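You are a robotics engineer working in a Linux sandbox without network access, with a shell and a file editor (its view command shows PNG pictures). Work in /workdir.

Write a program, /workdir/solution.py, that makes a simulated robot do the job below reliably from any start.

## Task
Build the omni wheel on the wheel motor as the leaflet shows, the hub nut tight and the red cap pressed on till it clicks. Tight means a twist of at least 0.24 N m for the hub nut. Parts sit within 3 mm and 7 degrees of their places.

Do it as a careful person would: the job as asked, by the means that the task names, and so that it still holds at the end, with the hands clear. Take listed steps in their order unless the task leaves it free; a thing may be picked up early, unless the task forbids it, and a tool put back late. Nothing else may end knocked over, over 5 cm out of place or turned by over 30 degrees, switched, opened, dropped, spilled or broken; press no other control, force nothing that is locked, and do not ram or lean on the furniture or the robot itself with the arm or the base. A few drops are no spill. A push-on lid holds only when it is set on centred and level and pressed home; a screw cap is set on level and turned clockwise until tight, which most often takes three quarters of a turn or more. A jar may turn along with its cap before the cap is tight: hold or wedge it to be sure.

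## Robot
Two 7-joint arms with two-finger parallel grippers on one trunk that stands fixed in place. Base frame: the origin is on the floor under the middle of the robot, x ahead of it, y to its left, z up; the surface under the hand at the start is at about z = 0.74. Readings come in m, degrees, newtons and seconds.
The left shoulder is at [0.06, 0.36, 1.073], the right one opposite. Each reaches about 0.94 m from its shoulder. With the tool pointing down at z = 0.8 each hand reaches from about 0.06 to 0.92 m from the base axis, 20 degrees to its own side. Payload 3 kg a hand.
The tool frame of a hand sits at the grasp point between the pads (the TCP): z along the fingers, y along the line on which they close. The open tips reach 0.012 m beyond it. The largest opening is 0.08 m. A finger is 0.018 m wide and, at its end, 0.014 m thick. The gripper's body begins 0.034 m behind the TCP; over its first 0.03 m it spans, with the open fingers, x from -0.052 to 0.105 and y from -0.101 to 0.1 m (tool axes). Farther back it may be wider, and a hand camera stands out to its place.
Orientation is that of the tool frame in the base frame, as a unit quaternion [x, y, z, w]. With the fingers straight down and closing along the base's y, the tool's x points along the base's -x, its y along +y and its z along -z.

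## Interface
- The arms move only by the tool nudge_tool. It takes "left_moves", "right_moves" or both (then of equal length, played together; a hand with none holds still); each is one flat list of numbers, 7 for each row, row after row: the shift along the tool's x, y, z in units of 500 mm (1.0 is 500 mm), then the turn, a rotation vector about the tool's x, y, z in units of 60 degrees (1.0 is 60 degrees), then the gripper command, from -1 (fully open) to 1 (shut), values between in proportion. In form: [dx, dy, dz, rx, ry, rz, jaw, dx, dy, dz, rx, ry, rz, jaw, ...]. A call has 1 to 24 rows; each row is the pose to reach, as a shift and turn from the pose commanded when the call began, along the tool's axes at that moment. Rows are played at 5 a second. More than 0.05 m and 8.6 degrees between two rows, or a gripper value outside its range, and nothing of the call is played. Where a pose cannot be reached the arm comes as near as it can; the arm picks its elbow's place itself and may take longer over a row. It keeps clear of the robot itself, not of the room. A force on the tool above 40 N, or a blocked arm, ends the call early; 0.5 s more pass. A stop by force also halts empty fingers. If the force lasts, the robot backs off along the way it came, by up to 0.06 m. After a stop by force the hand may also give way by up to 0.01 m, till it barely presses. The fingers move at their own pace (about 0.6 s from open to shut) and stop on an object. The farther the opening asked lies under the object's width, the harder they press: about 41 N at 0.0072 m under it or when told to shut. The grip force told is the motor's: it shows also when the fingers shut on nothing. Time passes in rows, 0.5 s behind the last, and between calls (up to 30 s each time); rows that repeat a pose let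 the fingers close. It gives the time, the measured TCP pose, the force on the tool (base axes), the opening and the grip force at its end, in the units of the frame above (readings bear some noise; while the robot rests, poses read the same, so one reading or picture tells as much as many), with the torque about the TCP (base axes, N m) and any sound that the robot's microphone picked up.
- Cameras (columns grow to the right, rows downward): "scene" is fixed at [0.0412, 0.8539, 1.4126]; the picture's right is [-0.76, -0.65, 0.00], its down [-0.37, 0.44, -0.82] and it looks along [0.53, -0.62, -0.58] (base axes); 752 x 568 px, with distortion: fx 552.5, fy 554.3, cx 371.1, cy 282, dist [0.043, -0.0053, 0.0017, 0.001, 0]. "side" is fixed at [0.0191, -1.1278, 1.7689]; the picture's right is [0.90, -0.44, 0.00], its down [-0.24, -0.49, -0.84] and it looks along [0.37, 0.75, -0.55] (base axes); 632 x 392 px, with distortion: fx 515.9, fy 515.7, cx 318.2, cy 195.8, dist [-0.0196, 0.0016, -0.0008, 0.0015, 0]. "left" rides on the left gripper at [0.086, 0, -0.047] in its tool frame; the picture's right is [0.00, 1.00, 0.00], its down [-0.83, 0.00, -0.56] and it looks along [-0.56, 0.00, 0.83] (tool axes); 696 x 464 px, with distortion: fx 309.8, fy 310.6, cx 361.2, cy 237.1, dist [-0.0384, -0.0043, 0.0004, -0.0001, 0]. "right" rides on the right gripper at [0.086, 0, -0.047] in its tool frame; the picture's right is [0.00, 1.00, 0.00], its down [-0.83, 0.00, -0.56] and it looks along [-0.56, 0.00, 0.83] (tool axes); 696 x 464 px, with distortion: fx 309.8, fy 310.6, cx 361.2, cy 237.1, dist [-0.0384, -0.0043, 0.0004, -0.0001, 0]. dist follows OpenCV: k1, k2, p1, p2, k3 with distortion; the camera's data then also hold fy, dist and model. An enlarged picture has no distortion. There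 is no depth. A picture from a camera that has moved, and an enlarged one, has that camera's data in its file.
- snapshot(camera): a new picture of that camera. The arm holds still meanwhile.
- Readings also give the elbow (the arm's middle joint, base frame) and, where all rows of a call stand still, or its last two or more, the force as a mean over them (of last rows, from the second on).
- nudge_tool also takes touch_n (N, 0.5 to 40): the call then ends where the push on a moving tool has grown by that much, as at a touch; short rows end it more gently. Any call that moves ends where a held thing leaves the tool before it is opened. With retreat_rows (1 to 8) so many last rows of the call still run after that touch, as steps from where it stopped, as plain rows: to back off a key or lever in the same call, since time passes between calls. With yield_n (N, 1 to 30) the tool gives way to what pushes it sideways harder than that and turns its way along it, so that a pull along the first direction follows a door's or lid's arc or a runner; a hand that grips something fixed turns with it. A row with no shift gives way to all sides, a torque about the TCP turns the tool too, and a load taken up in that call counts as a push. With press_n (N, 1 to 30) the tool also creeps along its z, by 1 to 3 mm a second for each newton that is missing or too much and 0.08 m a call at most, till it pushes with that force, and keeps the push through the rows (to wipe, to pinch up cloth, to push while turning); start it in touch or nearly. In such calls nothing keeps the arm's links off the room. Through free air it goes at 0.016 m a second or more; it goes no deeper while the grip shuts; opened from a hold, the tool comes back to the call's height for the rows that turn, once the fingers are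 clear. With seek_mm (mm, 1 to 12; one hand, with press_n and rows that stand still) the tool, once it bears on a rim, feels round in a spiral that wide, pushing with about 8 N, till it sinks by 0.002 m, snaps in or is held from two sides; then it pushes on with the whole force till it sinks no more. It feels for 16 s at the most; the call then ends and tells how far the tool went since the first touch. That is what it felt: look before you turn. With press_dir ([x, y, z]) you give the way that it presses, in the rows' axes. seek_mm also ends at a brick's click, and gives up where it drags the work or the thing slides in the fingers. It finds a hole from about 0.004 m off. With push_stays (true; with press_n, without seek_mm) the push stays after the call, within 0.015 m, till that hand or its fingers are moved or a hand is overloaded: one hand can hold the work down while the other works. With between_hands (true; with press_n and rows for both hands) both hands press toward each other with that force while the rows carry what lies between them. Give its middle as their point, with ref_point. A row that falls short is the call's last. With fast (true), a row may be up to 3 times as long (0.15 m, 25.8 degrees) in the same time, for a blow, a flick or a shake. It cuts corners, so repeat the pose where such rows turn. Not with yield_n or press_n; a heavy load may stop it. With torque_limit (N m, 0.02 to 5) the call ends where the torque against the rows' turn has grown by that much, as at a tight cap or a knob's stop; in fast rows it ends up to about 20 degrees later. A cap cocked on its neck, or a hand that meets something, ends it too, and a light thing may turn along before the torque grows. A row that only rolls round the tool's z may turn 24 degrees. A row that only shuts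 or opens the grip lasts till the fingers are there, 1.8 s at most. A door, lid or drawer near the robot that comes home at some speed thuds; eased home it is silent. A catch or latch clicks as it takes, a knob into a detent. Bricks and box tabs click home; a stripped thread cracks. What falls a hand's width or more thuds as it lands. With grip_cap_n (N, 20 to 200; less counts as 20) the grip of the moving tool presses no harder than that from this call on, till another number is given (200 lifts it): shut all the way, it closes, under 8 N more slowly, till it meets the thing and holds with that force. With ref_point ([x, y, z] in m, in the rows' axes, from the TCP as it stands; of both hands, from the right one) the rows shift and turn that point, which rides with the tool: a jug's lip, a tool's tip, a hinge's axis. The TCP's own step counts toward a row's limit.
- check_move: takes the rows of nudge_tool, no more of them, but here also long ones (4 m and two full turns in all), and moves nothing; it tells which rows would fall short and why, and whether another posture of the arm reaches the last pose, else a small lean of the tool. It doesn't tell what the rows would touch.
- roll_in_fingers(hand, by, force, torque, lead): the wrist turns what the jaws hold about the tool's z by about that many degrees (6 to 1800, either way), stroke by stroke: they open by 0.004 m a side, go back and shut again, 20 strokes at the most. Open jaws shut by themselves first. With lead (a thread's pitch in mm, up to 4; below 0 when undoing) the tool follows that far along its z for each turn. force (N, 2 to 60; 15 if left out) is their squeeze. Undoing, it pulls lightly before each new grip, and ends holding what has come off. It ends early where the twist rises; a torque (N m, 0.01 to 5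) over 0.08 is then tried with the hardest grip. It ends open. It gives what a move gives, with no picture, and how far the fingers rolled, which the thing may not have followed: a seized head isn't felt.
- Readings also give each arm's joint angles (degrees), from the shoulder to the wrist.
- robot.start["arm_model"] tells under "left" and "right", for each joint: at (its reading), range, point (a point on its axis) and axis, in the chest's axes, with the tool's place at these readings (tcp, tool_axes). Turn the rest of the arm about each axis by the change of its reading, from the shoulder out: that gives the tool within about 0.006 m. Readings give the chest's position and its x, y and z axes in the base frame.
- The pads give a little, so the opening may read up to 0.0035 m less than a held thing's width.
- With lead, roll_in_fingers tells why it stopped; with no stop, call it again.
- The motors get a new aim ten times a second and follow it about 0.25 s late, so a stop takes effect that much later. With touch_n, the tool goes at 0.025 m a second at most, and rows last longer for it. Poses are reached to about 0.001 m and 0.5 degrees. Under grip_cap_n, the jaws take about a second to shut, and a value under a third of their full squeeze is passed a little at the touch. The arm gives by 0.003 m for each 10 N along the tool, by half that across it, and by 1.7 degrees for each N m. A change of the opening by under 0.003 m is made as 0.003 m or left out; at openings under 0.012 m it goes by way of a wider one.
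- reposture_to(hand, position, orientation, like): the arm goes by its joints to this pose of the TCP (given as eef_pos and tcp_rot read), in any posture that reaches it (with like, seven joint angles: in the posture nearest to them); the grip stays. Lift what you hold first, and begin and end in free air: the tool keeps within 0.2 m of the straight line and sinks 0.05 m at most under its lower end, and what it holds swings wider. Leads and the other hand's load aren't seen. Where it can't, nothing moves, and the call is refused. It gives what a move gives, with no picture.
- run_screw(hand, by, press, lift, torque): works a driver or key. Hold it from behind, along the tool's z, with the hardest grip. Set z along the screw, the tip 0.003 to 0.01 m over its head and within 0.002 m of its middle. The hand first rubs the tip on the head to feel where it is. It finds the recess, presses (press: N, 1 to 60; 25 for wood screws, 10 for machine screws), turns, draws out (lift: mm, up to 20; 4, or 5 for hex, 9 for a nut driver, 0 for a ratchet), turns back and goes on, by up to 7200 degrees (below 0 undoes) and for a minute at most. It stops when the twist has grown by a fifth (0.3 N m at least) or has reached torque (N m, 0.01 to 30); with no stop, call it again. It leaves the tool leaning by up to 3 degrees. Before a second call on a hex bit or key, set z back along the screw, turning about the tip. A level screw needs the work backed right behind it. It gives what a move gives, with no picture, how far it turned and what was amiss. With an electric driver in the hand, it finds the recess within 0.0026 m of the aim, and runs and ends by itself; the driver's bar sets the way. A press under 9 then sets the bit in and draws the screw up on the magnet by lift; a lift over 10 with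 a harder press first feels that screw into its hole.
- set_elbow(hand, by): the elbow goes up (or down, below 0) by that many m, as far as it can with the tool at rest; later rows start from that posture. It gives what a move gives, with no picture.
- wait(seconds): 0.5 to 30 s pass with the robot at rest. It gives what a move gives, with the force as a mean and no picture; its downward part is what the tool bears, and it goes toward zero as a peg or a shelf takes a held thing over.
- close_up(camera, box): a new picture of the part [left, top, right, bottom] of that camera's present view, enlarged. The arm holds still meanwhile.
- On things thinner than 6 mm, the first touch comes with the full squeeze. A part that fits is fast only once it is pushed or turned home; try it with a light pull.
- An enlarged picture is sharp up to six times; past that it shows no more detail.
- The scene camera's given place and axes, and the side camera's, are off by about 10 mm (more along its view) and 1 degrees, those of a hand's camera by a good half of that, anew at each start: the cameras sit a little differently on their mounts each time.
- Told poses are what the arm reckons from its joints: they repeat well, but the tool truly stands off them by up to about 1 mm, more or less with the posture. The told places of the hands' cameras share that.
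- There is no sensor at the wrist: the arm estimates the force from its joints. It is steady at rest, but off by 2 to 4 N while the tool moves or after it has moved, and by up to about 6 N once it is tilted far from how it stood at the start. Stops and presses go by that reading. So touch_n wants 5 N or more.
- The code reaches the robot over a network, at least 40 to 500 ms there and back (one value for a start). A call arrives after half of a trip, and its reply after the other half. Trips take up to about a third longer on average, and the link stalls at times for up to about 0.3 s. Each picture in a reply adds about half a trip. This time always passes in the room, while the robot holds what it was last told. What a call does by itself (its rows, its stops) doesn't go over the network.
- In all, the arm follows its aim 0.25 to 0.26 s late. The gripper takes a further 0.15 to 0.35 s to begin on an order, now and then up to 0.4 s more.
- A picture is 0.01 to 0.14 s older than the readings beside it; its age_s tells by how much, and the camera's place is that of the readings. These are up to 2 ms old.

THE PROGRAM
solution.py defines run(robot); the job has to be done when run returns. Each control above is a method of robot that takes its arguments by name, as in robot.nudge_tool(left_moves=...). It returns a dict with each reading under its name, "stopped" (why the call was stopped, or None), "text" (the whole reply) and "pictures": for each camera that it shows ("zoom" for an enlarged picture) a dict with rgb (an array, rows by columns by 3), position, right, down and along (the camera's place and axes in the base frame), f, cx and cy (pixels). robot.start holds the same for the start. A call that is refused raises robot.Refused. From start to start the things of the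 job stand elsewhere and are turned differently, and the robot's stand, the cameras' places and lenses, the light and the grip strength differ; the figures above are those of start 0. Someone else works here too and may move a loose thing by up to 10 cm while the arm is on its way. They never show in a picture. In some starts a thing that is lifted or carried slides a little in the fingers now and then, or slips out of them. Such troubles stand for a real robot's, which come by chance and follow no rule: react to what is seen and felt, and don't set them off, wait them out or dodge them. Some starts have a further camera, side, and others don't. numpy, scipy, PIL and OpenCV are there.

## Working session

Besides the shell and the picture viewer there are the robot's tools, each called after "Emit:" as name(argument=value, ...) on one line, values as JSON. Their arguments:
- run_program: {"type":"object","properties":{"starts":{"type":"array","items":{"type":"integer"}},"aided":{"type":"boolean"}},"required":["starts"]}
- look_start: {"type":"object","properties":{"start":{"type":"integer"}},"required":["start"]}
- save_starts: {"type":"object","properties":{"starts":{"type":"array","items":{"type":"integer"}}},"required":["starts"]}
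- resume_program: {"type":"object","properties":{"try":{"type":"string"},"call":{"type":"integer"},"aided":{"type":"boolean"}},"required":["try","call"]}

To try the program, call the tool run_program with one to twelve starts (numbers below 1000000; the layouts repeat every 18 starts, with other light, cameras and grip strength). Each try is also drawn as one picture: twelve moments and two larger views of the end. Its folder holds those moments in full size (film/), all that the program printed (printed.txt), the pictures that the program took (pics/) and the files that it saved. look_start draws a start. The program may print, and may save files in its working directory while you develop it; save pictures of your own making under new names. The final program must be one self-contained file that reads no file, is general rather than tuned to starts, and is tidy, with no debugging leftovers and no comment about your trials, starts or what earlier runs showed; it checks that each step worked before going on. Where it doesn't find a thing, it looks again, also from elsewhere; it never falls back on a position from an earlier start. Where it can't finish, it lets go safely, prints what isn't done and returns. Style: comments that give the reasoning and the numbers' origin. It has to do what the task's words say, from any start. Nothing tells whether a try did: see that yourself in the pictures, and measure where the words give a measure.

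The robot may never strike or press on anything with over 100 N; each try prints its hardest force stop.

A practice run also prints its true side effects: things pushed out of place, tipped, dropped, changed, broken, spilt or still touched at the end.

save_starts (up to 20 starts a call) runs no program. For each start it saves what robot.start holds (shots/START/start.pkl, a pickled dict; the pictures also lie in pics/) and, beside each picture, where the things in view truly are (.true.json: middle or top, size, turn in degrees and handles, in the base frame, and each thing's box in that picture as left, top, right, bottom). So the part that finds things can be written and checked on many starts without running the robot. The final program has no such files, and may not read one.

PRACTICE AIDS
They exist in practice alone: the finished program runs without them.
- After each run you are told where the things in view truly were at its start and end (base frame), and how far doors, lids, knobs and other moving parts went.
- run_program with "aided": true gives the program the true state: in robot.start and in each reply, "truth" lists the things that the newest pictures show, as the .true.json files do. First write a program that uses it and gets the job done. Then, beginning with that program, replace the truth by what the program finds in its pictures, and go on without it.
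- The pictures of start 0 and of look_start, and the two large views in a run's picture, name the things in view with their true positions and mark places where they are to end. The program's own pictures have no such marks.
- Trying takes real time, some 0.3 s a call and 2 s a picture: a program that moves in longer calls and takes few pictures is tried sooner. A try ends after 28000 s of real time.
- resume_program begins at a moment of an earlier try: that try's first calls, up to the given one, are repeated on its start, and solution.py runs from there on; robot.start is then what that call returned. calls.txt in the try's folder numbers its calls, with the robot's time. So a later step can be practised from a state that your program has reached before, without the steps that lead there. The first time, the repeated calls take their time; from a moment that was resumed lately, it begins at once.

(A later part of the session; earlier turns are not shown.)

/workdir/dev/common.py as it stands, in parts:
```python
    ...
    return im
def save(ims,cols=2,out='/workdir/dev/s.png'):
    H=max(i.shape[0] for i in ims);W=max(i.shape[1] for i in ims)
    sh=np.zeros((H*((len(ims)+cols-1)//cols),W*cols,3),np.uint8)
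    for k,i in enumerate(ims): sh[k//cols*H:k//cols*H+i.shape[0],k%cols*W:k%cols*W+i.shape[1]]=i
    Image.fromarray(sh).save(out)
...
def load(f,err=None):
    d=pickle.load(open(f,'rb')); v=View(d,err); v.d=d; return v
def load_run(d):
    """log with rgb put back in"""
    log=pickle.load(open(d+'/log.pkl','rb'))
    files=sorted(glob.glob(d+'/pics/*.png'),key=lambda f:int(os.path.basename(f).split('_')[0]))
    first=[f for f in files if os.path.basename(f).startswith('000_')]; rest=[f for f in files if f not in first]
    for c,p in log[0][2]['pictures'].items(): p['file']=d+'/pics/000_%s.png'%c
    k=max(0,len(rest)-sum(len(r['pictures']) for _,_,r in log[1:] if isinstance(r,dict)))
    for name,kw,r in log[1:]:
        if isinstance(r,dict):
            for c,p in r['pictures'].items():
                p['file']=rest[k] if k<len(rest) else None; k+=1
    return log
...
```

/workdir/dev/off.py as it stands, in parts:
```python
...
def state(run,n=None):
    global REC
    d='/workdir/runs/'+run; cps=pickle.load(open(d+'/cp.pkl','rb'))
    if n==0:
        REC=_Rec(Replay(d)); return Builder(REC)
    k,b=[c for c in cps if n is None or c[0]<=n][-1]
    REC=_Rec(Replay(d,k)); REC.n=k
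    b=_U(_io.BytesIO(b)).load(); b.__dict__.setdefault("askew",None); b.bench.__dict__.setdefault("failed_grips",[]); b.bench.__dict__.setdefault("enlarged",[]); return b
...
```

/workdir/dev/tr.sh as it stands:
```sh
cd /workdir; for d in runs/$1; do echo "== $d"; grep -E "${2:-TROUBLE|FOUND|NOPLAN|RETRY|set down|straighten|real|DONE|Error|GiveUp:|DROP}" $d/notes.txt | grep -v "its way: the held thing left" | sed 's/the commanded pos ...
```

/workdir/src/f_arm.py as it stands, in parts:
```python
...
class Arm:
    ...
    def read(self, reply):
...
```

Emit:
run_program(starts=[54,55,56,57,58,59,60,61,62,63,64,65])

```text
start 54: the program ran to its end; ended at 1128 s after 547 calls; force stops 0; side effects: none; picture: runs/029_start54/film.png
truly, at the start (base frame, m): blue star plate middle [0.691, 0.386, 0.746], turned 96.0 degrees; white star plate middle [0.584, 0.601, 0.751], turned -107.0 degrees; orange star plate middle [0.882, 0.511, 0.747], turned -74.0 degrees; rubber roller middle [0.514, 0.022, 0.759], turned 18.0 degrees; rubber roller middle [0.527, -0.018, 0.759], turned 18.0 degrees; rubber roller middle [0.539, -0.058, 0.759], turned 18.0 degrees; rubber roller middle [0.552, -0.098, 0.759], turned 18.0 degrees; rubber roller middle [0.565, -0.138, 0.759], turned 18.0 degrees; rubber roller middle [0.578, -0.178, 0.759], turned 18.0 degrees; rubber roller middle [0.579, 0.043, 0.759], turned 18.0 degrees; rubber roller middle [0.591, 0.003, 0.759], turned 18.0 degrees; rubber roller middle [0.604, -0.037, 0.759], turned 18.0 degrees; rubber roller middle [0.617, -0.077, 0.759], turned 18.0 degrees; rubber roller middle [0.63, -0.117, 0.759], turned 18.0 degrees; rubber roller middle [0.643, -0.157, 0.759], turned 18.0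 degrees; drive dowel middle [0.818, -0.004, 0.772], turned -89.0 degrees
truly, at the end (base frame, m): blue star plate middle [0.715, 0.19, 0.798], turned 90.0 degrees; white star plate middle [0.715, 0.19, 0.815], turned -90.0 degrees; orange star plate middle [0.715, 0.19, 0.833], turned -90.0 degrees; rubber roller middle [0.684, 0.244, 0.801], turned 30.0 degrees; rubber roller middle [0.653, 0.19, 0.801], turned 90.0 degrees; rubber roller middle [0.683, 0.137, 0.801], turned 150.0 degrees; rubber roller middle [0.661, 0.221, 0.823], turned 60.0 degrees; rubber roller middle [0.661, 0.16, 0.823], turned 120.0 degrees; rubber roller middle [0.768, 0.159, 0.823], turned -120.0 degrees; rubber roller middle [0.745, 0.243, 0.801], turned -30.0 degrees; rubber roller middle [0.776, 0.19, 0.801], turned -90.0 degrees; rubber roller middle [0.746, 0.137, 0.801], turned -150.0 degrees; rubber roller middle [0.715, 0.252, 0.823], turned 0.0 degrees; rubber roller middle [0.768, 0.221, 0.823], turned -60.0 degrees; rubber roller middle [0.715, 0.129, 0.823], turned 180.0 degrees; drive dowel middle [0.715, 0.171, 0.81], turned -15.0 degrees
The wheel is built, the nut is tight and the cap has clicked.

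start 55: the program ran to its end; ended at 886 s after 511 calls; force stops 0; side effects: none; picture: runs/029_start55/film.png
truly, at the start (base frame, m): blue star plate middle [0.478, 0.143, 0.746], turned -64.0 degrees; white star plate middle [0.493, 0.356, 0.751], turned -99.0 degrees; orange star plate middle [0.732, 0.248, 0.747], turned 156.0 degrees; rubber roller middle [0.565, -0.174, 0.759], turned -2.0 degrees; rubber roller middle [0.564, -0.216, 0.759], turned -2.0 degrees; rubber roller middle [0.562, -0.258, 0.759], turned -2.0 degrees; rubber roller middle [0.56, -0.3, 0.759], turned -2.0 degrees; rubber roller middle [0.559, -0.342, 0.759], turned -2.0 degrees; rubber roller middle [0.557, -0.384, 0.759], turned -2.0 degrees; rubber roller middle [0.633, -0.176, 0.759], turned -2.0 degrees; rubber roller middle [0.632, -0.218, 0.759], turned -2.0 degrees; rubber roller middle [0.63, -0.26, 0.759], turned -2.0 degrees; rubber roller middle [0.628, -0.302, 0.759], turned -2.0 degrees; rubber roller middle [0.627, -0.344, 0.759], turned -2.0 degrees; rubber roller middle [0.625, -0.386, 0.759], turned -2.0 degrees; drive dowel middle [0.712, -0.333, 0.772], turned -54.0 degrees
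truly, at the end (base frame, m): blue star plate middle [0.615, -0.01, 0.798], turned -88.0 degrees; white star plate middle [0.615, -0.01, 0.815], turned -88.0 degrees; orange star plate middle [0.615, -0.01, 0.833], turned 92.0 degrees; rubber roller middle [0.586, -0.065, 0.801], turned -28.0 degrees; rubber roller middle [0.644, 0.044, 0.801], turned -28.0 degrees; rubber roller middle [0.617, -0.071, 0.823], turned 2.0 degrees; rubber roller middle [0.553, -0.012, 0.801], turned -88.0 degrees; rubber roller middle [0.582, 0.042, 0.801], turned 32.0 degrees; rubber roller middle [0.677, -0.009, 0.801], turned 92.0 degrees; rubber roller middle [0.648, -0.062, 0.801], turned 32.0 degrees; rubber roller middle [0.613, 0.052, 0.823], turned -178.0 degrees; rubber roller middle [0.668, 0.023, 0.823], turned 121.0 degrees; rubber roller middle [0.562, -0.042, 0.823], turned -58.0 degrees; rubber roller middle [0.56, 0.019, 0.823], turned 62.0 degrees; rubber roller middle [0.669, -0.039, 0.823], turned 62.0 degrees; drive dowel middle [0.615, 0.009, 0.81], turned -32.0 degrees
The wheel is built, the nut is tight and the cap has clicked.

start 56: the program ran to its end; ended at 920 s after 529 calls; force stops 0; side effects: none; picture: runs/029_start56/film.png
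truly, at the start (base frame, m): blue star plate middle [0.517, 0.227, 0.746], turned 90.0 degrees; white star plate middle [0.557, 0.485, 0.751], turned -107.0 degrees; orange star plate middle [0.767, 0.385, 0.747], turned -74.0 degrees; rubber roller middle [0.507, -0.005, 0.759], turned 4.0 degrees; rubber roller middle [0.51, -0.046, 0.759], turned 4.0 degrees; rubber roller middle [0.513, -0.088, 0.759], turned 4.0 degrees; rubber roller middle [0.516, -0.13, 0.759], turned 4.0 degrees; rubber roller middle [0.519, -0.172, 0.759], turned 4.0 degrees; rubber roller middle [0.521, -0.214, 0.759], turned 4.0 degrees; rubber roller middle [0.575, 0.0, 0.759], turned 4.0 degrees; rubber roller middle [0.578, -0.042, 0.759], turned 4.0 degrees; rubber roller middle [0.581, -0.084, 0.759], turned 4.0 degrees; rubber roller middle [0.583, -0.125, 0.759], turned 4.0 degrees; rubber roller middle [0.586, -0.167, 0.759], turned 4.0 degrees; rubber roller middle [0.589, -0.209, 0.759], turned 4.0 degrees; drive dowel middle [0.716, -0.111, 0.772], turned -95.0 degrees
truly, at the end (base frame, m): blue star plate middle [0.665, 0.14, 0.798], turned 88.0 degrees; white star plate middle [0.665, 0.14, 0.815], turned -92.0 degrees; orange star plate middle [0.665, 0.14, 0.833], turned -92.0 degrees; rubber roller middle [0.698, 0.192, 0.801], turned -32.0 degrees; rubber roller middle [0.603, 0.142, 0.801], turned 88.0 degrees; rubber roller middle [0.727, 0.137, 0.801], turned -92.0 degrees; rubber roller middle [0.613, 0.173, 0.823], turned 58.0 degrees; rubber roller middle [0.694, 0.085, 0.801], turned 28.0 degrees; rubber roller middle [0.633, 0.087, 0.801], turned -32.0 degrees; rubber roller middle [0.636, 0.195, 0.801], turned 28.0 degrees; rubber roller middle [0.668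, 0.202, 0.823], turned -2.0 degrees; rubber roller middle [0.72, 0.168, 0.823], turned -62.0 degrees; rubber roller middle [0.61, 0.112, 0.823], turned 118.0 degrees; rubber roller middle [0.717, 0.106, 0.823], turned -123.0 degrees; rubber roller middle [0.662, 0.078, 0.823], turned -3.0 degrees; drive dowel middle [0.665, 0.121, 0.81], turned -45.0 degrees
The wheel is built, the nut is tight and the cap has clicked.

start 57: the program ran to its end; ended at 1010 s after 538 calls; force stops 0; side effects: none; picture: runs/029_start57/film.png
truly, at the start (base frame, m): blue star plate middle [0.458, 0.175, 0.746], turned 85.0 degrees; white star plate middle [0.534, 0.472, 0.751], turned 91.0 degrees; orange star plate middle [0.668, 0.28, 0.747], turned -83.0 degrees; rubber roller middle [0.494, -0.147, 0.759], turned 8.0 degrees; rubber roller middle [0.5, -0.189, 0.759], turned 8.0 degrees; rubber roller middle [0.506, -0.23, 0.759], turned 8.0 degrees; rubber roller middle [0.512, -0.272, 0.759], turned 8.0 degrees; rubber roller middle [0.518, -0.313, 0.759], turned 8.0 degrees; rubber roller middle [0.524, -0.355, 0.759], turned 8.0 degrees; rubber roller middle [0.561, -0.137, 0.759], turned 8.0 degrees; rubber roller middle [0.567, -0.179, 0.759], turned 8.0 degrees; rubber roller middle [0.573, -0.22, 0.759], turned 8.0 degrees; rubber roller middle [0.579, -0.262, 0.759], turned 8.0 degrees; rubber roller middle [0.585, -0.304, 0.759], turned 8.0 degrees; rubber roller middle [0.591, -0.345, 0.759], turned 8.0 degrees; drive dowel middle [0.69, -0.14, 0.772], turned -59.0 degrees
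truly, at the end (base frame, m): blue star plate middle [0.565, 0.04, 0.798], turned 92.0 degrees; white star plate middle [0.565, 0.04, 0.815], turned 92.0 degrees; orange star plate middle [0.565, 0.04, 0.833], turned -87.0 degrees; rubber roller middle [0.594, 0.095, 0.801], turned -28.0 degrees; rubber roller middle [0.536, -0.015, 0.801], turned -29.0 degrees; rubber roller middle [0.503, 0.037, 0.801], turned -88.0 degrees; rubber roller middle [0.568, -0.022, 0.823], turned 3.0 degrees; rubber roller middle [0.533, 0.093, 0.801], turned 32.0 degrees; rubber roller middle [0.627, 0.042, 0.801], turned 92.0 degrees; rubber roller middle [0.598, -0.013, 0.801], turned 32.0 degrees; rubber roller middle [0.563, 0.102, 0.823], turned 2.0 degrees; rubber roller middle [0.513, 0.007, 0.823], turned -58.0 degrees; rubber roller middle [0.618, 0.072, 0.823], turned 122.0 degrees; rubber roller middle [0.62, 0.011, 0.823], turned 62.0 degrees; rubber roller middle [0.511, 0.069, 0.823], turned 62.0 degrees; drive dowel middle [0.566, 0.021, 0.81], turned -1.0 degrees
The wheel is built, the nut is tight and the cap has clicked.

start 58: the program ran to its end; ended at 954 s after 544 calls; force stops 0; side effects: none; picture: runs/029_start58/film.png
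truly, at the start (base frame, m): blue star plate middle [0.625, 0.246, 0.746], turned 149.0 degrees; white star plate middle [0.633, 0.461, 0.751], turned -138.0 degrees; orange star plate middle [0.911, 0.338, 0.747], turned -61.0 degrees; rubber roller middle [0.615, -0.15, 0.759], turned 7.0 degrees; rubber roller middle [0.619, -0.192, 0.759], turned 7.0 degrees; rubber roller middle [0.624, -0.233, 0.759], turned 7.0 degrees; rubber roller middle [0.629, -0.275, 0.759], turned 7.0 degrees; rubber roller middle [0.634, -0.317, 0.759], turned 7.0 degrees; rubber roller middle [0.639, -0.358, 0.759], turned 7.0 degrees; rubber roller middle [0.682, -0.142, 0.759], turned 7.0 degrees; rubber roller middle [0.687, -0.184, 0.759], turned 7.0 degrees; rubber roller middle [0.692, -0.225, 0.759], turned 7.0 degrees; rubber roller middle [0.697, -0.267, 0.759], turned 7.0 degrees; rubber roller middle [0.702, -0.309, 0.759], turned 7.0 degrees; rubber roller middle [0.706, -0.351, 0.759], turned 7.0 degrees; drive dowel middle [0.798, -0.249, 0.772], turned -82.0 degrees
truly, at the end (base frame, m): blue star plate middle [0.665, 0.04, 0.798], turned 89.0 degrees; white star plate middle [0.665, 0.04, 0.815], turned -91.0 degrees; orange star plate middle [0.665, 0.04, 0.833], turned -91.0 degrees; rubber roller middle [0.635, 0.094, 0.801], turned 28.0 degrees; rubber roller middle [0.633, -0.013, 0.801], turned -31.0 degrees; rubber roller middle [0.604, 0.041, 0.801], turned -91.0 degrees; rubber roller middle [0.664, -0.022, 0.823], turned -1.0 degrees; rubber roller middle [0.727, 0.038, 0.801], turned 89.0 degrees; rubber roller middle [0.697, 0.093, 0.801], turned 149.0 degrees; rubber roller middle [0.695, -0.015, 0.801], turned 29.0 degrees; rubber roller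 middle [0.611, 0.009, 0.823], turned -61.0 degrees; rubber roller middle [0.667, 0.101, 0.823], turned 0.0 degrees; rubber roller middle [0.72, 0.07, 0.823], turned 119.0 degrees; rubber roller middle [0.718, 0.008, 0.823], turned 59.0 degrees; rubber roller middle [0.612, 0.071, 0.823], turned 59.0 degrees; drive dowel middle [0.665, 0.059, 0.81], turned -85.0 degrees
The wheel is built, the nut is tight and the cap has clicked.

start 59: the program ran to its end; ended at 1381 s after 616 calls; force stops 0; side effects: none; picture: runs/029_start59/film.png
truly, at the start (base frame, m): blue star plate middle [0.436, 0.177, 0.746], turned -100.0 degrees; white star plate middle [0.478, 0.422, 0.751], turned 93.0 degrees; orange star plate middle [0.745, 0.294, 0.747], turned 99.0 degrees; rubber roller middle [0.52, -0.048, 0.759], turned -14.0 degrees; rubber roller middle [0.51, -0.089, 0.759], turned -14.0 degrees; rubber roller middle [0.5, -0.129, 0.759], turned -14.0 degrees; rubber roller middle [0.49, -0.17, 0.759], turned -14.0 degrees; rubber roller middle [0.481, -0.211, 0.759], turned -14.0 degrees; rubber roller middle [0.471, -0.252, 0.759], turned -14.0 degrees; rubber roller middle [0.586, -0.064, 0.759], turned -14.0 degrees; rubber roller middle [0.576, -0.104, 0.759], turned -14.0 degrees; rubber roller middle [0.566, -0.145, 0.759], turned -14.0 degrees; rubber roller middle [0.556, -0.186, 0.759], turned -14.0 degrees; rubber roller middle [0.547, -0.227, 0.759], turned -14.0 degrees; rubber roller middle [0.537, -0.268, 0.759], turned -14.0 degrees; drive dowel middle [0.673, -0.276, 0.772], turned -62.0 degrees
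truly, at the end (base frame, m): blue star plate middle [0.615, 0.039, 0.798], turned -90.0 degrees; white star plate middle [0.615, 0.04, 0.815], turned 90.0 degrees; orange star plate middle [0.615, 0.04, 0.833], turned 90.0 degrees; rubber roller middle [0.646, -0.014, 0.801], turned 30.0 degrees; rubber roller middle [0.677, 0.039, 0.801], turned 90.0 degrees; rubber roller middle [0.646, 0.093, 0.801], turned -30.0 degrees; rubber roller middle [0.615, 0.102, 0.823], turned 0.0 degrees; rubber roller middle [0.584, 0.093, 0.801], turned -150.0 degrees; rubber roller middle [0.615, -0.022, 0.823], turned 0.0 degrees; rubber roller middle [0.584, -0.014, 0.801], turned -30.0 degrees; rubber roller middle [0.553, 0.04, 0.801], turned -89.0 degrees; rubber roller middle [0.668, 0.071, 0.823], turned 120.0 degrees; rubber roller middle [0.561, 0.071, 0.823], turned -120.0 degrees; rubber roller middle [0.561, 0.009, 0.823], turned -60.0 degrees; rubber roller middle [0.669, 0.009, 0.823], turned 60.0 degrees; drive dowel middle [0.615, 0.059, 0.81], turned -32.0 degrees
The wheel is built, the nut is tight and the cap has clicked.

start 60: the program ran to its end; ended at 1091 s after 510 calls; force stops 0; side effects: none; picture: runs/029_start60/film.png
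truly, at the start (base frame, m): blue star plate middle [0.535, 0.37, 0.746], turned -90.0 degrees; white star plate middle [0.368, 0.46, 0.751], turned 178.0 degrees; orange star plate middle [0.692, 0.49, 0.747], turned -89.0 degrees; rubber roller middle [0.498, -0.004, 0.759], turned 3.0 degrees; rubber roller middle [0.499, -0.046, 0.759], turned 3.0 degrees; rubber roller middle [0.501, -0.088, 0.759], turned 3.0 degrees; rubber roller middle [0.503, -0.13, 0.759], turned 3.0 degrees; rubber roller middle [0.505, -0.172, 0.759], turned 3.0 degrees; rubber roller middle [0.507, -0.214, 0.759], turned 3.0 degrees; rubber roller middle [0.565, -0.001, 0.759], turned 3.0 degrees; rubber roller middle [0.567, -0.043, 0.759], turned 3.0 degrees; rubber roller middle [0.569, -0.085, 0.759], turned 3.0 degrees; rubber roller middle [0.571, -0.127, 0.759], turned 3.0 degrees; rubber roller middle [0.573, -0.169, 0.759], turned 3.0 degrees; rubber roller middle [0.575, -0.211, 0.759], turned 3.0 degrees; drive dowel middle [0.761, -0.108, 0.772], turned -114.0 degrees
truly, at the end (base frame, m): blue star plate middle [0.565, 0.19, 0.798], turned -90.0 degrees; white star plate middle [0.565, 0.19, 0.815], turned 90.0 degrees; orange star plate middle [0.565, 0.19, 0.833], turned -90.0 degrees; rubber roller middle [0.535, 0.244, 0.801], turned 30.0 degrees; rubber roller middle [0.597, 0.243, 0.801], turned -30.0 degrees; rubber roller middle [0.503, 0.191, 0.801], turned 90.0 degrees; rubber roller middle [0.627, 0.19, 0.801], turned 90.0 degrees; rubber roller middle [0.534, 0.137, 0.801], turned -30.0 degrees; rubber roller middle [0.595, 0.136, 0.801], turned 30.0 degrees; rubber roller middle [0.565, 0.252, 0.823], turned 0.0 degrees; rubber roller middle [0.512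, 0.222, 0.823], turned 60.0 degrees; rubber roller middle [0.619, 0.221, 0.823], turned -60.0 degrees; rubber roller middle [0.512, 0.159, 0.823], turned 120.0 degrees; rubber roller middle [0.619, 0.16, 0.823], turned 60.0 degrees; rubber roller middle [0.565, 0.129, 0.823], turned 0.0 degrees; drive dowel middle [0.565, 0.171, 0.81], turned -101.0 degrees
The wheel is built, the nut is tight and the cap has clicked.

start 61: the program ran to its end; ended at 974 s after 576 calls; force stops 0; side effects: none; picture: runs/029_start61/film.png
truly, at the start (base frame, m): blue star plate middle [0.628, 0.198, 0.746], turned 98.0 degrees; white star plate middle [0.595, 0.502, 0.751], turned -151.0 degrees; orange star plate middle [0.866, 0.356, 0.747], turned 90.0 degrees; rubber roller middle [0.562, -0.083, 0.759], turned 9.0 degrees; rubber roller middle [0.568, -0.125, 0.759], turned 9.0 degrees; rubber roller middle [0.575, -0.166, 0.759], turned 9.0 degrees; rubber roller middle [0.582, -0.208, 0.759], turned 9.0 degrees; rubber roller middle [0.589, -0.249, 0.759], turned 9.0 degrees; rubber roller middle [0.595, -0.29, 0.759], turned 9.0 degrees; rubber roller middle [0.629, -0.072, 0.759], turned 9.0 degrees; rubber roller middle [0.636, -0.114, 0.759], turned 9.0 degrees; rubber roller middle [0.642, -0.155, 0.759], turned 9.0 degrees; rubber roller middle [0.649, -0.197, 0.759], turned 9.0 degrees; rubber roller middle [0.656, -0.238, 0.759], turned 9.0 degrees; rubber roller middle [0.662, -0.28, 0.759], turned 9.0 degrees; drive dowel middle [0.752, -0.135, 0.772], turned -69.0 degrees
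truly, at the end (base frame, m): blue star plate middle [0.715, 0.04, 0.798], turned 88.0 degrees; white star plate middle [0.715, 0.04, 0.815], turned 88.0 degrees; orange star plate middle [0.715, 0.04, 0.833], turned 88.0 degrees; rubber roller middle [0.653, 0.042, 0.801], turned 88.0 degrees; rubber roller middle [0.777, 0.038, 0.801], turned -92.0 degrees; rubber roller middle [0.682, -0.013, 0.801], turned -32.0 degrees; rubber roller middle [0.713, -0.022, 0.823], turned -2.0 degrees; rubber roller middle [0.66, 0.011, 0.823], turned -62.0 degrees; rubber roller middle [0.744, -0.015, 0.801], turned 28.0 degrees; rubber roller middle [0.686, 0.094, 0.801], turned 28.0 degrees; rubber roller middle [0.748, 0.092, 0.801], turned -32.0 degrees; rubber roller middle [0.718, 0.102, 0.823], turned -2.0 degrees; rubber roller middle [0.77, 0.069, 0.823], turned -62.0 degrees; rubber roller middle [0.768, 0.008, 0.823], turned 58.0 degrees; rubber roller middle [0.663, 0.073, 0.823], turned 58.0 degrees; drive dowel middle [0.715, 0.059, 0.81], turned -45.0 degrees
The wheel is built, the nut is tight and the cap has clicked.

start 62: the program ran to its end; ended at 1031 s after 554 calls; force stops 0; side effects: none; picture: runs/029_start62/film.png
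truly, at the start (base frame, m): blue star plate middle [0.441, 0.176, 0.746], turned 35.0 degrees; white star plate middle [0.378, 0.465, 0.751], turned -105.0 degrees; orange star plate middle [0.637, 0.353, 0.747], turned -170.0 degrees; rubber roller middle [0.345, -0.032, 0.759], turned 31.0 degrees; rubber roller middle [0.367, -0.068, 0.759], turned 31.0 degrees; rubber roller middle [0.389, -0.103, 0.759], turned 31.0 degrees; rubber roller middle [0.411, -0.139, 0.759], turned 31.0 degrees; rubber roller middle [0.433, -0.175, 0.759], turned 31.0 degrees; rubber roller middle [0.455, -0.211, 0.759], turned 31.0 degrees; rubber roller middle [0.403, 0.004, 0.759], turned 31.0 degrees; rubber roller middle [0.425, -0.032, 0.759], turned 31.0 degrees; rubber roller middle [0.447, -0.068, 0.759], turned 31.0 degrees; rubber roller middle [0.469, -0.104, 0.759], turned 31.0 degrees; rubber roller middle [0.491, -0.14, 0.759], turned 31.0 degrees; rubber roller middle [0.513, -0.175, 0.759], turned 31.0 degrees; drive dowel middle [0.645, -0.199, 0.772], turned -105.0 degrees
truly, at the end (base frame, m): blue star plate middle [0.565, 0.04, 0.798], turned 90.0 degrees; white star plate middle [0.565, 0.04, 0.815], turned -90.0 degrees; orange star plate middle [0.565, 0.04, 0.833], turned 90.0 degrees; rubber roller middle [0.595, 0.094, 0.801], turned -30.0 degrees; rubber roller middle [0.512, 0.071, 0.823], turned 60.0 degrees; rubber roller middle [0.565, 0.102, 0.823], turned 0.0 degrees; rubber roller middle [0.511, 0.009, 0.823], turned 120.0 degrees; rubber roller middle [0.564, -0.022, 0.823], turned 0.0 degrees; rubber roller middle [0.534, 0.094, 0.801], turned 30.0 degrees; rubber roller middle [0.626, 0.039, 0.801], turned 90.0 degrees; rubber roller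 middle [0.596, -0.014, 0.801], turned 30.0 degrees; rubber roller middle [0.534, -0.013, 0.801], turned -30.0 degrees; rubber roller middle [0.503, 0.04, 0.801], turned 90.0 degrees; rubber roller middle [0.618, 0.071, 0.823], turned -60.0 degrees; rubber roller middle [0.618, 0.009, 0.823], turned 60.0 degrees; drive dowel middle [0.565, 0.021, 0.81], turned -120.0 degrees
The wheel is built, the nut is tight and the cap has clicked.

start 63: the program ran to its end; ended at 1165 s after 548 calls; force stops 0; side effects: none; picture: runs/029_start63/film.png
truly, at the start (base frame, m): blue star plate middle [0.51, 0.289, 0.746], turned -165.0 degrees; white star plate middle [0.475, 0.508, 0.751], turned 86.0 degrees; orange star plate middle [0.721, 0.405, 0.747], turned -76.0 degrees; rubber roller middle [0.575, -0.013, 0.759], turned -16.0 degrees; rubber roller middle [0.563, -0.054, 0.759], turned -16.0 degrees; rubber roller middle [0.551, -0.094, 0.759], turned -16.0 degrees; rubber roller middle [0.54, -0.134, 0.759], turned -16.0 degrees; rubber roller middle [0.528, -0.175, 0.759], turned -16.0 degrees; rubber roller middle [0.517, -0.215, 0.759], turned -16.0 degrees; rubber roller middle [0.64, -0.032, 0.759], turned -16.0 degrees; rubber roller middle [0.628, -0.073, 0.759], turned -16.0 degrees; rubber roller middle [0.617, -0.113, 0.759], turned -16.0 degrees; rubber roller middle [0.605, -0.153, 0.759], turned -16.0 degrees; rubber roller middle [0.594, -0.194, 0.759], turned -16.0 degrees; rubber roller middle [0.582, -0.234, 0.759], turned -16.0 degrees; drive dowel middle [0.75, -0.123, 0.772], turned -96.0 degrees
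truly, at the end (base frame, m): blue star plate middle [0.665, 0.14, 0.798], turned -88.0 degrees; white star plate middle [0.665, 0.14, 0.815], turned 92.0 degrees; orange star plate middle [0.665, 0.14, 0.833], turned -88.0 degrees; rubber roller middle [0.695, 0.194, 0.801], turned -28.0 degrees; rubber roller middle [0.604, 0.138, 0.801], turned 91.0 degrees; rubber roller middle [0.727, 0.141, 0.801], turned -88.0 degrees; rubber roller middle [0.663, 0.203, 0.823], turned 2.0 degrees; rubber roller middle [0.698, 0.087, 0.801], turned 32.0 degrees; rubber roller middle [0.635, 0.086, 0.801], turned -28.0 degrees; rubber roller middle [0.633, 0.192, 0.801], turned 32.0 degrees; rubber roller middle [0.61, 0.169, 0.823], turned 61.0 degrees; rubber roller middle [0.718, 0.173, 0.823], turned -59.0 degrees; rubber roller middle [0.719, 0.111, 0.823], turned -118.0 degrees; rubber roller middle [0.613, 0.108, 0.823], turned -58.0 degrees; rubber roller middle [0.667, 0.079, 0.823], turned 2.0 degrees; drive dowel middle [0.665, 0.121, 0.81], turned -15.0 degrees
The wheel is built, the nut is tight and the cap has clicked.

start 64: the program ran to its end; ended at 1122 s after 577 calls; force stops 0; side effects: none; picture: runs/029_start64/film.png
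truly, at the start (base frame, m): blue star plate middle [0.67, 0.223, 0.746], turned 3.0 degrees; white star plate middle [0.572, 0.428, 0.751], turned -61.0 degrees; orange star plate middle [0.851, 0.233, 0.747], turned 177.0 degrees; rubber roller middle [0.633, -0.107, 0.759], turned -20.0 degrees; rubber roller middle [0.619, -0.146, 0.759], turned -20.0 degrees; rubber roller middle [0.604, -0.186, 0.759], turned -20.0 degrees; rubber roller middle [0.589, -0.225, 0.759], turned -20.0 degrees; rubber roller middle [0.575, -0.264, 0.759], turned -20.0 degrees; rubber roller middle [0.56, -0.304, 0.759], turned -20.0 degrees; rubber roller middle [0.697, -0.13, 0.759], turned -20.0 degrees; rubber roller middle [0.682, -0.17, 0.759], turned -20.0 degrees; rubber roller middle [0.668, -0.209, 0.759], turned -20.0 degrees; rubber roller middle [0.653, -0.249, 0.759], turned -20.0 degrees; rubber roller middle [0.639, -0.288, 0.759], turned -20.0 degrees; rubber roller middle [0.624, -0.327, 0.759], turned -20.0 degrees; drive dowel middle [0.814, -0.133, 0.772], turned -103.0 degrees
truly, at the end (base frame, m): blue star plate middle [0.715, 0.04, 0.798], turned -88.0 degrees; white star plate middle [0.715, 0.04, 0.815], turned -88.0 degrees; orange star plate middle [0.715, 0.04, 0.833], turned -88.0 degrees; rubber roller middle [0.685, -0.015, 0.801], turned -28.0 degrees; rubber roller middle [0.745, 0.094, 0.801], turned -28.0 degrees; rubber roller middle [0.776, 0.041, 0.801], turned -89.0 degrees; rubber roller middle [0.717, -0.022, 0.823], turned 1.0 degrees; rubber roller middle [0.682, 0.093, 0.801], turned -148.0 degrees; rubber roller middle [0.653, 0.038, 0.801], turned -88.0 degrees; rubber roller middle [0.747, -0.013, 0.801], turned 31.0 degrees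; rubber roller middle [0.713, 0.102, 0.823], turned 2.0 degrees; rubber roller middle [0.768, 0.072, 0.823], turned -58.0 degrees; rubber roller middle [0.769, 0.01, 0.823], turned 62.0 degrees; rubber roller middle [0.66, 0.069, 0.823], turned -118.0 degrees; rubber roller middle [0.662, 0.008, 0.823], turned -58.0 degrees; drive dowel middle [0.715, 0.021, 0.81], turned -74.0 degrees
The wheel is built, the nut is tight and the cap has clicked.

start 65: the program ran to its end; ended at 933 s after 552 calls; force stops 0; side effects: none; picture: runs/029_start65/film.png
truly, at the start (base frame, m): blue star plate middle [0.566, 0.305, 0.746], turned -96.0 degrees; white star plate middle [0.372, 0.4, 0.751], turned 22.0 degrees; orange star plate middle [0.822, 0.378, 0.747], turned 113.0 degrees; rubber roller middle [0.511, -0.015, 0.759], turned -12.0 degrees; rubber roller middle [0.502, -0.056, 0.759], turned -12.0 degrees; rubber roller middle [0.493, -0.097, 0.759], turned -12.0 degrees; rubber roller middle [0.484, -0.138, 0.759], turned -12.0 degrees; rubber roller middle [0.475, -0.179, 0.759], turned -12.0 degrees; rubber roller middle [0.467, -0.221, 0.759], turned -12.0 degrees; rubber roller middle [0.577, -0.03, 0.759], turned -12.0 degrees; rubber roller middle [0.569, -0.071, 0.759], turned -12.0 degrees; rubber roller middle [0.56, -0.112, 0.759], turned -12.0 degrees; rubber roller middle [0.551, -0.153, 0.759], turned -12.0 degrees; rubber roller middle [0.542, -0.194, 0.759], turned -12.0 degrees; rubber roller middle [0.533, -0.235, 0.759], turned -12.0 degrees; drive dowel middle [0.738, -0.069, 0.772], turned -78.0 degrees
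truly, at the end (base frame, m): blue star plate middle [0.615, 0.09, 0.798], turned -89.0 degrees; white star plate middle [0.615, 0.09, 0.815], turned -89.0 degrees; orange star plate middle [0.615, 0.09, 0.833], turned 91.0 degrees; rubber roller middle [0.647, 0.037, 0.801], turned 31.0 degrees; rubber roller middle [0.677, 0.091, 0.801], turned 91.0 degrees; rubber roller middle [0.645, 0.144, 0.801], turned -29.0 degrees; rubber roller middle [0.615, 0.152, 0.823], turned 1.0 degrees; rubber roller middle [0.584, 0.144, 0.801], turned -149.0 degrees; rubber roller middle [0.616, 0.028, 0.823], turned 1.0 degrees; rubber roller middle [0.585, 0.036, 0.801], turned -29.0 degrees; rubber roller middle [0.553, 0.089, 0.801], turned -89.0 degrees; rubber roller middle [0.561, 0.121, 0.823], turned 61.0 degrees; rubber roller middle [0.668, 0.122, 0.823], turned -59.0 degrees; rubber roller middle [0.669, 0.06, 0.823], turned 61.0 degrees; rubber roller middle [0.562, 0.059, 0.823], turned -59.0 degrees; drive dowel middle [0.615, 0.071, 0.81], turned -31.0 degrees
The wheel is built, the nut is tight and the cap has clicked.
```

```bash
cd /workdir; sh dev/tr.sh '029*' 'TROUBLE|FOUND|RETRY|Error|GiveUp:|left the tool|in2|SLID|level'
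```

```text
== runs/029_start54
475  in2 [-0.9 -0.4 0.9] [-6.3 -2.4 1.7]
== runs/029_start55
254  in2 [ 0.9 -0.5 24.8] [ 0.7 2.1 -0.4]
257  in2 [ 0.2 -0.4 0.4] [ 1.6 -0.7 0.5]
== runs/029_start56
433  in2 [ 0.6 -0.1 -0.2] [-1.2 0.1 5.2]
480  in2 [-0.5 -0. -0.4] [ 0.4 -0.2 0.9]
== runs/029_start57
== runs/029_start58
481  in2 [-0.6 0.1 0.4] [-1.3 -3.3 6. ]
== runs/029_start59
453  TROUBLE the orange plate isn't seen in its seat
468  FOUND orange plate [615. 40.4 832.8] y87.9 t0.4 None
534  TROUBLE the nut isn't where it was
545  FOUND nut [ 740.4 -254.6 739.2] y-70.9 t0.0 None
== runs/029_start60
== runs/029_start61
40  TROUBLE the cap isn't where it was
52  FOUND cap [842.1 0.2 740.2] y162.1 t0.0 None
== runs/029_start62
452  TROUBLE no hand can get at the spacer
464  FOUND spacer [ 457.4 -304.6 739.1] y-3.6 t0.0 None
== runs/029_start63
257  in2 [ 0.3 -0.1 0.2] [ 0. 0.1 -0.5]
431  TROUBLE the fingers are 0 mm apart, which doesn't fit the spacer
443  FOUND spacer [ 888.7 -159.1 740.3] y73.4 t0.0 None
470  in2 [-0.6 -1.8 8.8] [ 1.2 -0.5 -0.2]
473  in2 [-2.5 -2.7 -1.9] [ 2.2 -2.2 1.6]
== runs/029_start64
281  in2 [0.5 0. 0.6] [-1.7 2.9 8.6]
== runs/029_start65
129  SLID 0.16
295  in2 [0. 0.1 0.2] [ 0.5 0.8 -1.4]
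```

```bash
cd /workdir && f(){ awk -v a=$2 -v b=$3 '$1>=a && $1<=b' runs/029_start$1/notes.txt | grep -v -E "checkpoint|  look|: touch$" | cut -c1-170; echo; }; f 59 435 495; f 63 425 478; f 55 246 261; cat > dev/ends.py <<'E'
# ends.py RUNGLOB : the last close-up (cap in its seat) of each try
import glob,sys,cv2,numpy as np
ims=[]
for d in sorted(sum([glob.glob('/workdir/runs/'+a) for a in sys.argv[1:]],[])):
    f=sorted(glob.glob(d+'/pics/*.png'),key=lambda p:int(p.split('/')[-1].split('_')[0]))[-1]
    im=cv2.resize(cv2.imread(f),(300,200),interpolation=cv2.INTER_AREA); im=(255*(im/255.)**.7).astype(np.uint8); cv2.putText(im,d.split('/')[-1],(3,14),0,.45,(0,255,255),1,cv2.LINE_AA); ims.append(im)
ims+=[ims[0]*0]*(-len(ims)%4)
cv2.imwrite('/workdir/dev/s.png',np.vstack([np.hstack(ims[k:k+4]) for k in range(0,len(ims),4)]))
E
python3 dev/ends.py '029*'
```

```text
436 755s   confirm 0.94 [744.9 294.5 740. ] y99.1 t0.1 moved [-2.3 -1.6  1.6]
440 762s   grip 7.8 38.4 [-0.1 -0.4  0.3] [ 2.1 -1.9  1.3]
445 769s   hold 0.80 [-1.7 -0.   0.2  0.2 -0.2  0. ]
446 769s   wheel white plate 0.80 [614.5  40.5 804.1] y-89.9 t0.0
449 779s   in orange plate [ 0.6 -0.1 -0.2] [-1.3 -1.   0.8]
453 784s   seated orange plate 0.32 [-0.4 -0.7  1.1 -2.6  1.9 -1.2]
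453 784s TROUBLE the orange plate isn't seen in its seat
468 865s   second orange plate 0.40 [615.   40.4 832.8] y87.9 t0.4 True
468 865s FOUND orange plate [615.   40.4 832.8] y87.9 t0.4 None
472 889s   wheel white plate 0.67 [614.7  41.1 803.9] y-89.9 t0.0
474 892s   seated roller 0.81 [ 0.2 -0.5  0.9 -0.   0.1  0. ]
476 894s   seated roller 0.88 [ 0.4  0.1  0.7  0.   0.6 -0.3]
478 896s   seated roller 0.87 [-0.   0.1  0.7  0.1 -0.1  0.1]
480 899s   seated roller 0.94 [ 0.1 -0.2  0.5  0.1  0.1 -0.3]
482 901s   seated roller 0.83 [ 0.1 -0.4  1.3  0.  -0.  -0.1]
484 903s   seated roller 0.80 [-0.1  0.1  0.7  0.5  0.3  0.3]
484 903s STEP orange plate 1
485 903s plan orange plate left cost 1.03 of 48 -62/0 -60/0
489 912s   confirm 0.85 [615.3  40.  831.7] y87.8 t0.2 moved [ 0.3 -0.4 -1.1]
493 919s   grip 7.8 37.9 [-0.1  0.3 -0. ] [ 0.8 -1.   0.9]

427 768s   confirm 0.94 [ 888.4 -159.7  739.3] y0.0 t0.0 moved [-1.8 -0.4  0.1]
430 774s    TEXT right hand out of reach, approached as far as the arm can: row 2 (row 2: joint 1, 2 at its end (1 is at the shoulder); short by 0.005 m and 0.0 degrees)
431 775s   grip 0.0 12.3 [-1.8 -0.8  8.9] [ 2.7 -0.9 -0.4]
431 775s TROUBLE the fingers are 0 mm apart, which doesn't fit the spacer
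435 782s STEP spacer 1
443 798s   second spacer 1.00 [ 888.7 -159.1  740.3] y73.4 t0.0 True
443 798s FOUND spacer [ 888.7 -159.1  740.3] y73.4 t0.0 None
444 798s   short right (row 7: joint 1, 2 at its end (1 is at the shoulder); short by 0.009 m and 0.0 degrees; another posture of the arm reaches the last pose)
445 798s   short right (row 16: joint 1 at its end (1 is at the shoulder); short by 0.095 m and 5.0 degrees; another posture of the arm reaches the last pose)
446 798s   short right (row 15: joint 1 at its end (1 is at the shoulder); short by 0.019 m and 2.0 degrees; another posture of the arm reaches the last pose)
447 798s   short right (row 16: joint 1 at its end (1 is at the shoulder); short by 0.037 m and 1.0 degrees; another posture of the arm reaches the last pose)
448 798s   short right (row 14: joint 1 at its end (1 is at the shoulder); short by 0.016 m and 1.0 degrees; another posture of the arm reaches the last pose)
449 798s plan spacer right cost 3.46 of 129 -152/40 -135/40
454 814s   confirm 0.99 [ 888.7 -159.7  740.5] y73.4 t0.0 moved [-0.  -0.6  0.1]
458 822s   grip 27.0 20.8 [-0.4  0.5  0.3] [ 2.2 -1.2 -1.3]
463 831s   hold 0.95 [ 0.4  0.   0.   0.   3.9 -0.1]
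464 831s   wheel orange plate 0.82 [665.  140.1 826. ] y-87.9 t0.1
467 838s    TEXT right hand out of reach, approached as far as the arm can: row 4 (row 4: joint 1, 2 at its end (1 is at the shoulder); short by 0.006 m and 1.0 degrees)
467 838s   in spacer [ 0.5 -2.  28.1] [1.4 0.2 0.3]
468 851s    TEXT right hand out of reach, approached as far as the arm can: row 2 (row 2: joint 1, 2 at its end (1 is at the shoulder); short by 0.0 m and 0.0 degrees)
468 851s   pressed [-0.1 -0.2 -9.6] [ 1.9  0.2 -0.4]
470 854s    TEXT right hand out of reach, approached as far as the arm can: row 3 (row 3: joint 1, 2 at its end (1 is at the shoulder); short by 0.006 m and 0.0 degrees)
470 854s   in2 [-0.6 -1.8  8.8] [ 1.2 -0.5 -0.2]
471 872s    TEXT right hand out of reach, approached as far as the arm can: row 2 (row 2: joint 1, 2 at its end (1 is at the shoulder); short by 0.0 m and 0.0 degrees) | 
471 872s   pressed [ -2.   -1.  -10.8] [ 1.9 -2.5  6.4]
473 874s    TEXT right hand out of reach, approached as far as the arm can: row 1 (row 1: joint 1, 2 at its end (1 is at the shoulder); short by 0.005 m and 1.0 degrees)
473 874s   in2 [-2.5 -2.7 -1.9] [ 2.2 -2.2  1.6]
477 879s   seated spacer 0.99 [ 0.6 -0.2  0.8 -0.1  0.3  0. ]
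477 879s STEP nut 1

247 338s   hold 0.79 [-1.9 -0.  -0.2  0.4 -0.1  0.1]
248 338s   wheel blue plate 0.80 [614.8  -9.7 791.6] y-87.6 t0.0
251 345s   in white plate [ 0.3 -0.  33.8] [1.8 0.3 0.9]
252 349s    TEXT the left tool went since the first touch: [0.0005, -0.0005, -0.0075] | stopped in row 2 (left hand): it sank and bears again, or is held from two sides; 
252 349s   pressed [ 0.8 -0.7 -8.4] [1.5 0.7 1.5]
254 352s   in2 [ 0.9 -0.5 24.8] [ 0.7  2.1 -0.4]
255 365s    TEXT the left tool went since the first touch: [-0.0012, -0.0004, -0.0067] | stopped in row 2 (left hand): it sank and bears again, or is held from two sides;
255 365s   pressed [-1.4 -0.5 -7.9] [ 1.9 -0.2 -0.3]
257 368s   in2 [ 0.2 -0.4  0.4] [ 1.6 -0.7  0.5]
261 372s   seated white plate 0.79 [-0.3  0.1  0.3 -0.1 -0.   0.1]
261 372s STEP roller 7
```

View /workdir/dev/s.png

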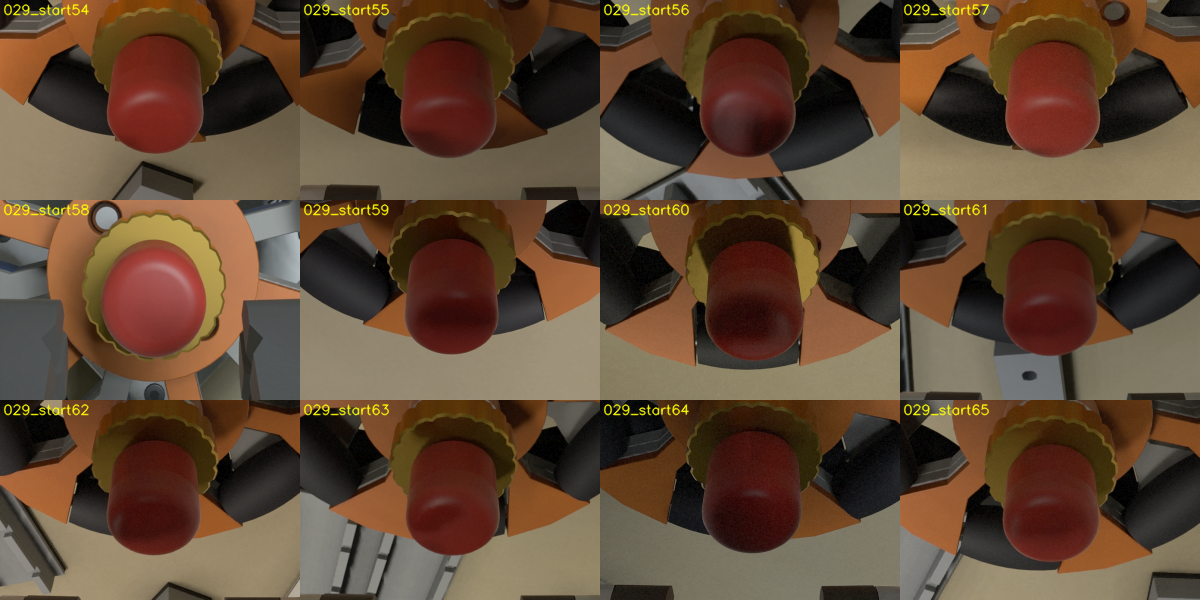

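```bash
cd /workdir && python3 - <<'E'
import pickle,numpy as np,glob
L=pickle.load(open('/workdir/runs/029_start63/log.pkl','rb')); last=None
for k,(n,kw,r) in enumerate(L):
    if isinstance(r,dict) and 'right_eef_pos' in r and k>330:
        a=np.array(r['right_joint angles'])
        if last is None or abs(a-last)[:3].max()>22: print(k,n[:5],np.round(r['right_eef_pos'],2),a.round().astype(int),np.round(r['right_elbow'],2)); last=a
for d in sorted(glob.glob('runs/02[469]*')):
    L=pickle.load(open(d+'/log.pkl','rb'))
    print(d[5:],[(s[0],np.abs([r[s+'_joint angles'] for n,kw,r in L if isinstance(r,dict) and 'right_eef_pos' in r]).max(0)[[0,2]].round().astype(int).tolist(), round(min(r[s+'_elbow'][2] for n,kw,r in L if isinstance(r,dict) and 'right_eef_pos' in r),2)) for s in ('left','right')], sum('out of reach, appr' in r['text'] for n,kw,r in L if isinstance(r,dict)), open(d+'/notes.txt').read().count('straighten'))
E
grep -E "straighten|now|REFUSED" runs/029_start63/notes.txt
```

```text
333 nudge [ 0.59 -0.19  0.82] [ 22  26  -5 125   4  30 -59] [ 0.26 -0.28  1.32]
342 nudge [0.61 0.11 0.87] [ 48  45 -10  82   9  53   6] [ 0.26 -0.16  1.24]
353 nudge [ 0.36 -0.55  1.1 ] [ 12 -46 -37 147 -27  74  12] [-0.11 -0.44  1.34]
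424 nudge [ 0.8  -0.23  0.85] [ 150  -60 -131   90  -64   37 -114] [ 0.35 -0.46  1.19]
425 nudge [ 0.89 -0.16  0.8 ] [ 164  -93 -106   50  -91   52 -158] [ 0.38 -0.37  1.03]
437 nudge [ 0.78 -0.19  0.99] [ 153  -67 -103   70  -65   86   18] [ 0.36 -0.43  1.18]
452 nudge [ 0.89 -0.16  0.8 ] [ 156  -93 -112   60  -90   30 -167] [ 0.38 -0.42  1.03]
466 nudge [0.66 0.14 0.9 ] [ 164  -99  -89   90 -117   60 -147] [ 0.38 -0.37  1.03]
478 nudge [ 0.46 -0.31  1.04] [ 85 -83 -66 147 -68  84 -12] [ 0.11 -0.68  1.15]
479 nudge [ 0.36 -0.55  1.1 ] [ 47 -77 -54 142 -53 100  37] [-0.1  -0.62  1.19]
480 repos [ 0.36 -0.55  1.1 ] [-32 -35   0 148   0  68 -13] [-0.04 -0.3   1.38]
024_start42 [('l', [56, 34], 1.26), ('r', [46, 35], 1.15)] 0 0
024_start43 [('l', [143, 137], 1.09), ('r', [62, 48], 1.1)] 0 0
024_start44 [('l', [51, 52], 1.19), ('r', [69, 40], 1.2)] 0 0
024_start45 [('l', [59, 45], 1.09), ('r', [124, 143], 1.06)] 0 1
024_start46 [('l', [36, 39], 1.11), ('r', [67, 47], 1.11)] 0 0
024_start47 [('l', [45, 48], 1.13), ('r', [164, 122], 1.07)] 0 1
026_start48 [('l', [147, 130], 1.03), ('r', [108, 146], 1.11)] 4 2
026_start49 [('l', [105, 115], 1.07), ('r', [120, 146], 1.15)] 4 0
026_start50 [('l', [62, 56], 1.1), ('r', [41, 32], 1.05)] 0 0
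026_start51 [('l', [56, 90], 1.07), ('r', [148, 132], 1.12)] 4 1
026_start52 [('l', [57, 45], 1.11), ('r', [162, 132], 1.08)] 0 1
026_start53 [('l', [53, 55], 1.15), ('r', [46, 37], 1.11)] 0 0
029_start54 [('l', [126, 144], 1.09), ('r', [41, 27], 1.11)] 0 0
029_start55 [('l', [45, 46], 1.15), ('r', [74, 53], 1.09)] 0 1
029_start56 [('l', [54, 45], 1.09), ('r', [41, 30], 1.15)] 0 0
029_start57 [('l', [35, 53], 1.14), ('r', [93, 60], 1.19)] 0 0
029_start58 [('l', [160, 123], 1.06), ('r', [163, 129], 1.08)] 0 2
029_start59 [('l', [48, 27], 1.19), ('r', [81, 48], 1.13)] 0 0
029_start60 [('l', [54, 47], 1.12), ('r', [73, 38], 1.12)] 0 0
029_start61 [('l', [57, 43], 1.1), ('r', [164, 130], 1.04)] 0 2
029_start62 [('l', [52, 60], 1.19), ('r', [70, 38], 1.2)] 0 0
029_start63 [('l', [59, 44], 1.09), ('r', [164, 131], 1.01)] 6 1
029_start64 [('l', [51, 59], 1.1), ('r', [164, 124], 1.07)] 0 1
029_start65 [('l', [47, 47], 1.13), ('r', [164, 134], 1.15)] 0 1
479 891s straighten right [ 47. -77. -54. 142. -53. 100.  37.]
480 894s   now [-32. -35.  -0. 148.   0.  68. -13.]
```

```bash
cd /workdir && python3 - <<'E'
import pickle,numpy as np,glob
R=[]
for d in sorted(glob.glob('runs/02[1469]*')):
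    L=pickle.load(open(d+'/log.pkl','rb'))
    for s,sg in (('left',1),('right',-1)):
        seq=[(k,np.array(r[s+'_joint angles']),np.array(r[s+'_eef_pos'])) for k,(n,kw,r) in enumerate(L) if isinstance(r,dict) and 'right_eef_pos' in r]
        start=None
        for k,a,p in seq:
            rad=np.hypot(p[0]-.06,p[1]-.36*sg); parked=np.linalg.norm(p-[.36,.55*sg,1.1])<.02
            if parked: start=(d[5:],s,k,a)
            elif start and p[2]<0.9:
                R.append((round(start[3][2]),a[1]<0 and abs(a[0])>80)); start=None
R=np.array(R)
for lo in range(-80,80,10):
    m=(R[:,0]>=lo)&(R[:,0]<lo+10)
    if m.any(): print(lo,m.sum(),R[m,1].sum())
E
```

```text
-60 1 1
-50 10 8
-40 35 2
-30 35 0
-20 84 0
-10 20 0
0 30 0
10 12 0
20 7 0
30 4 3
```

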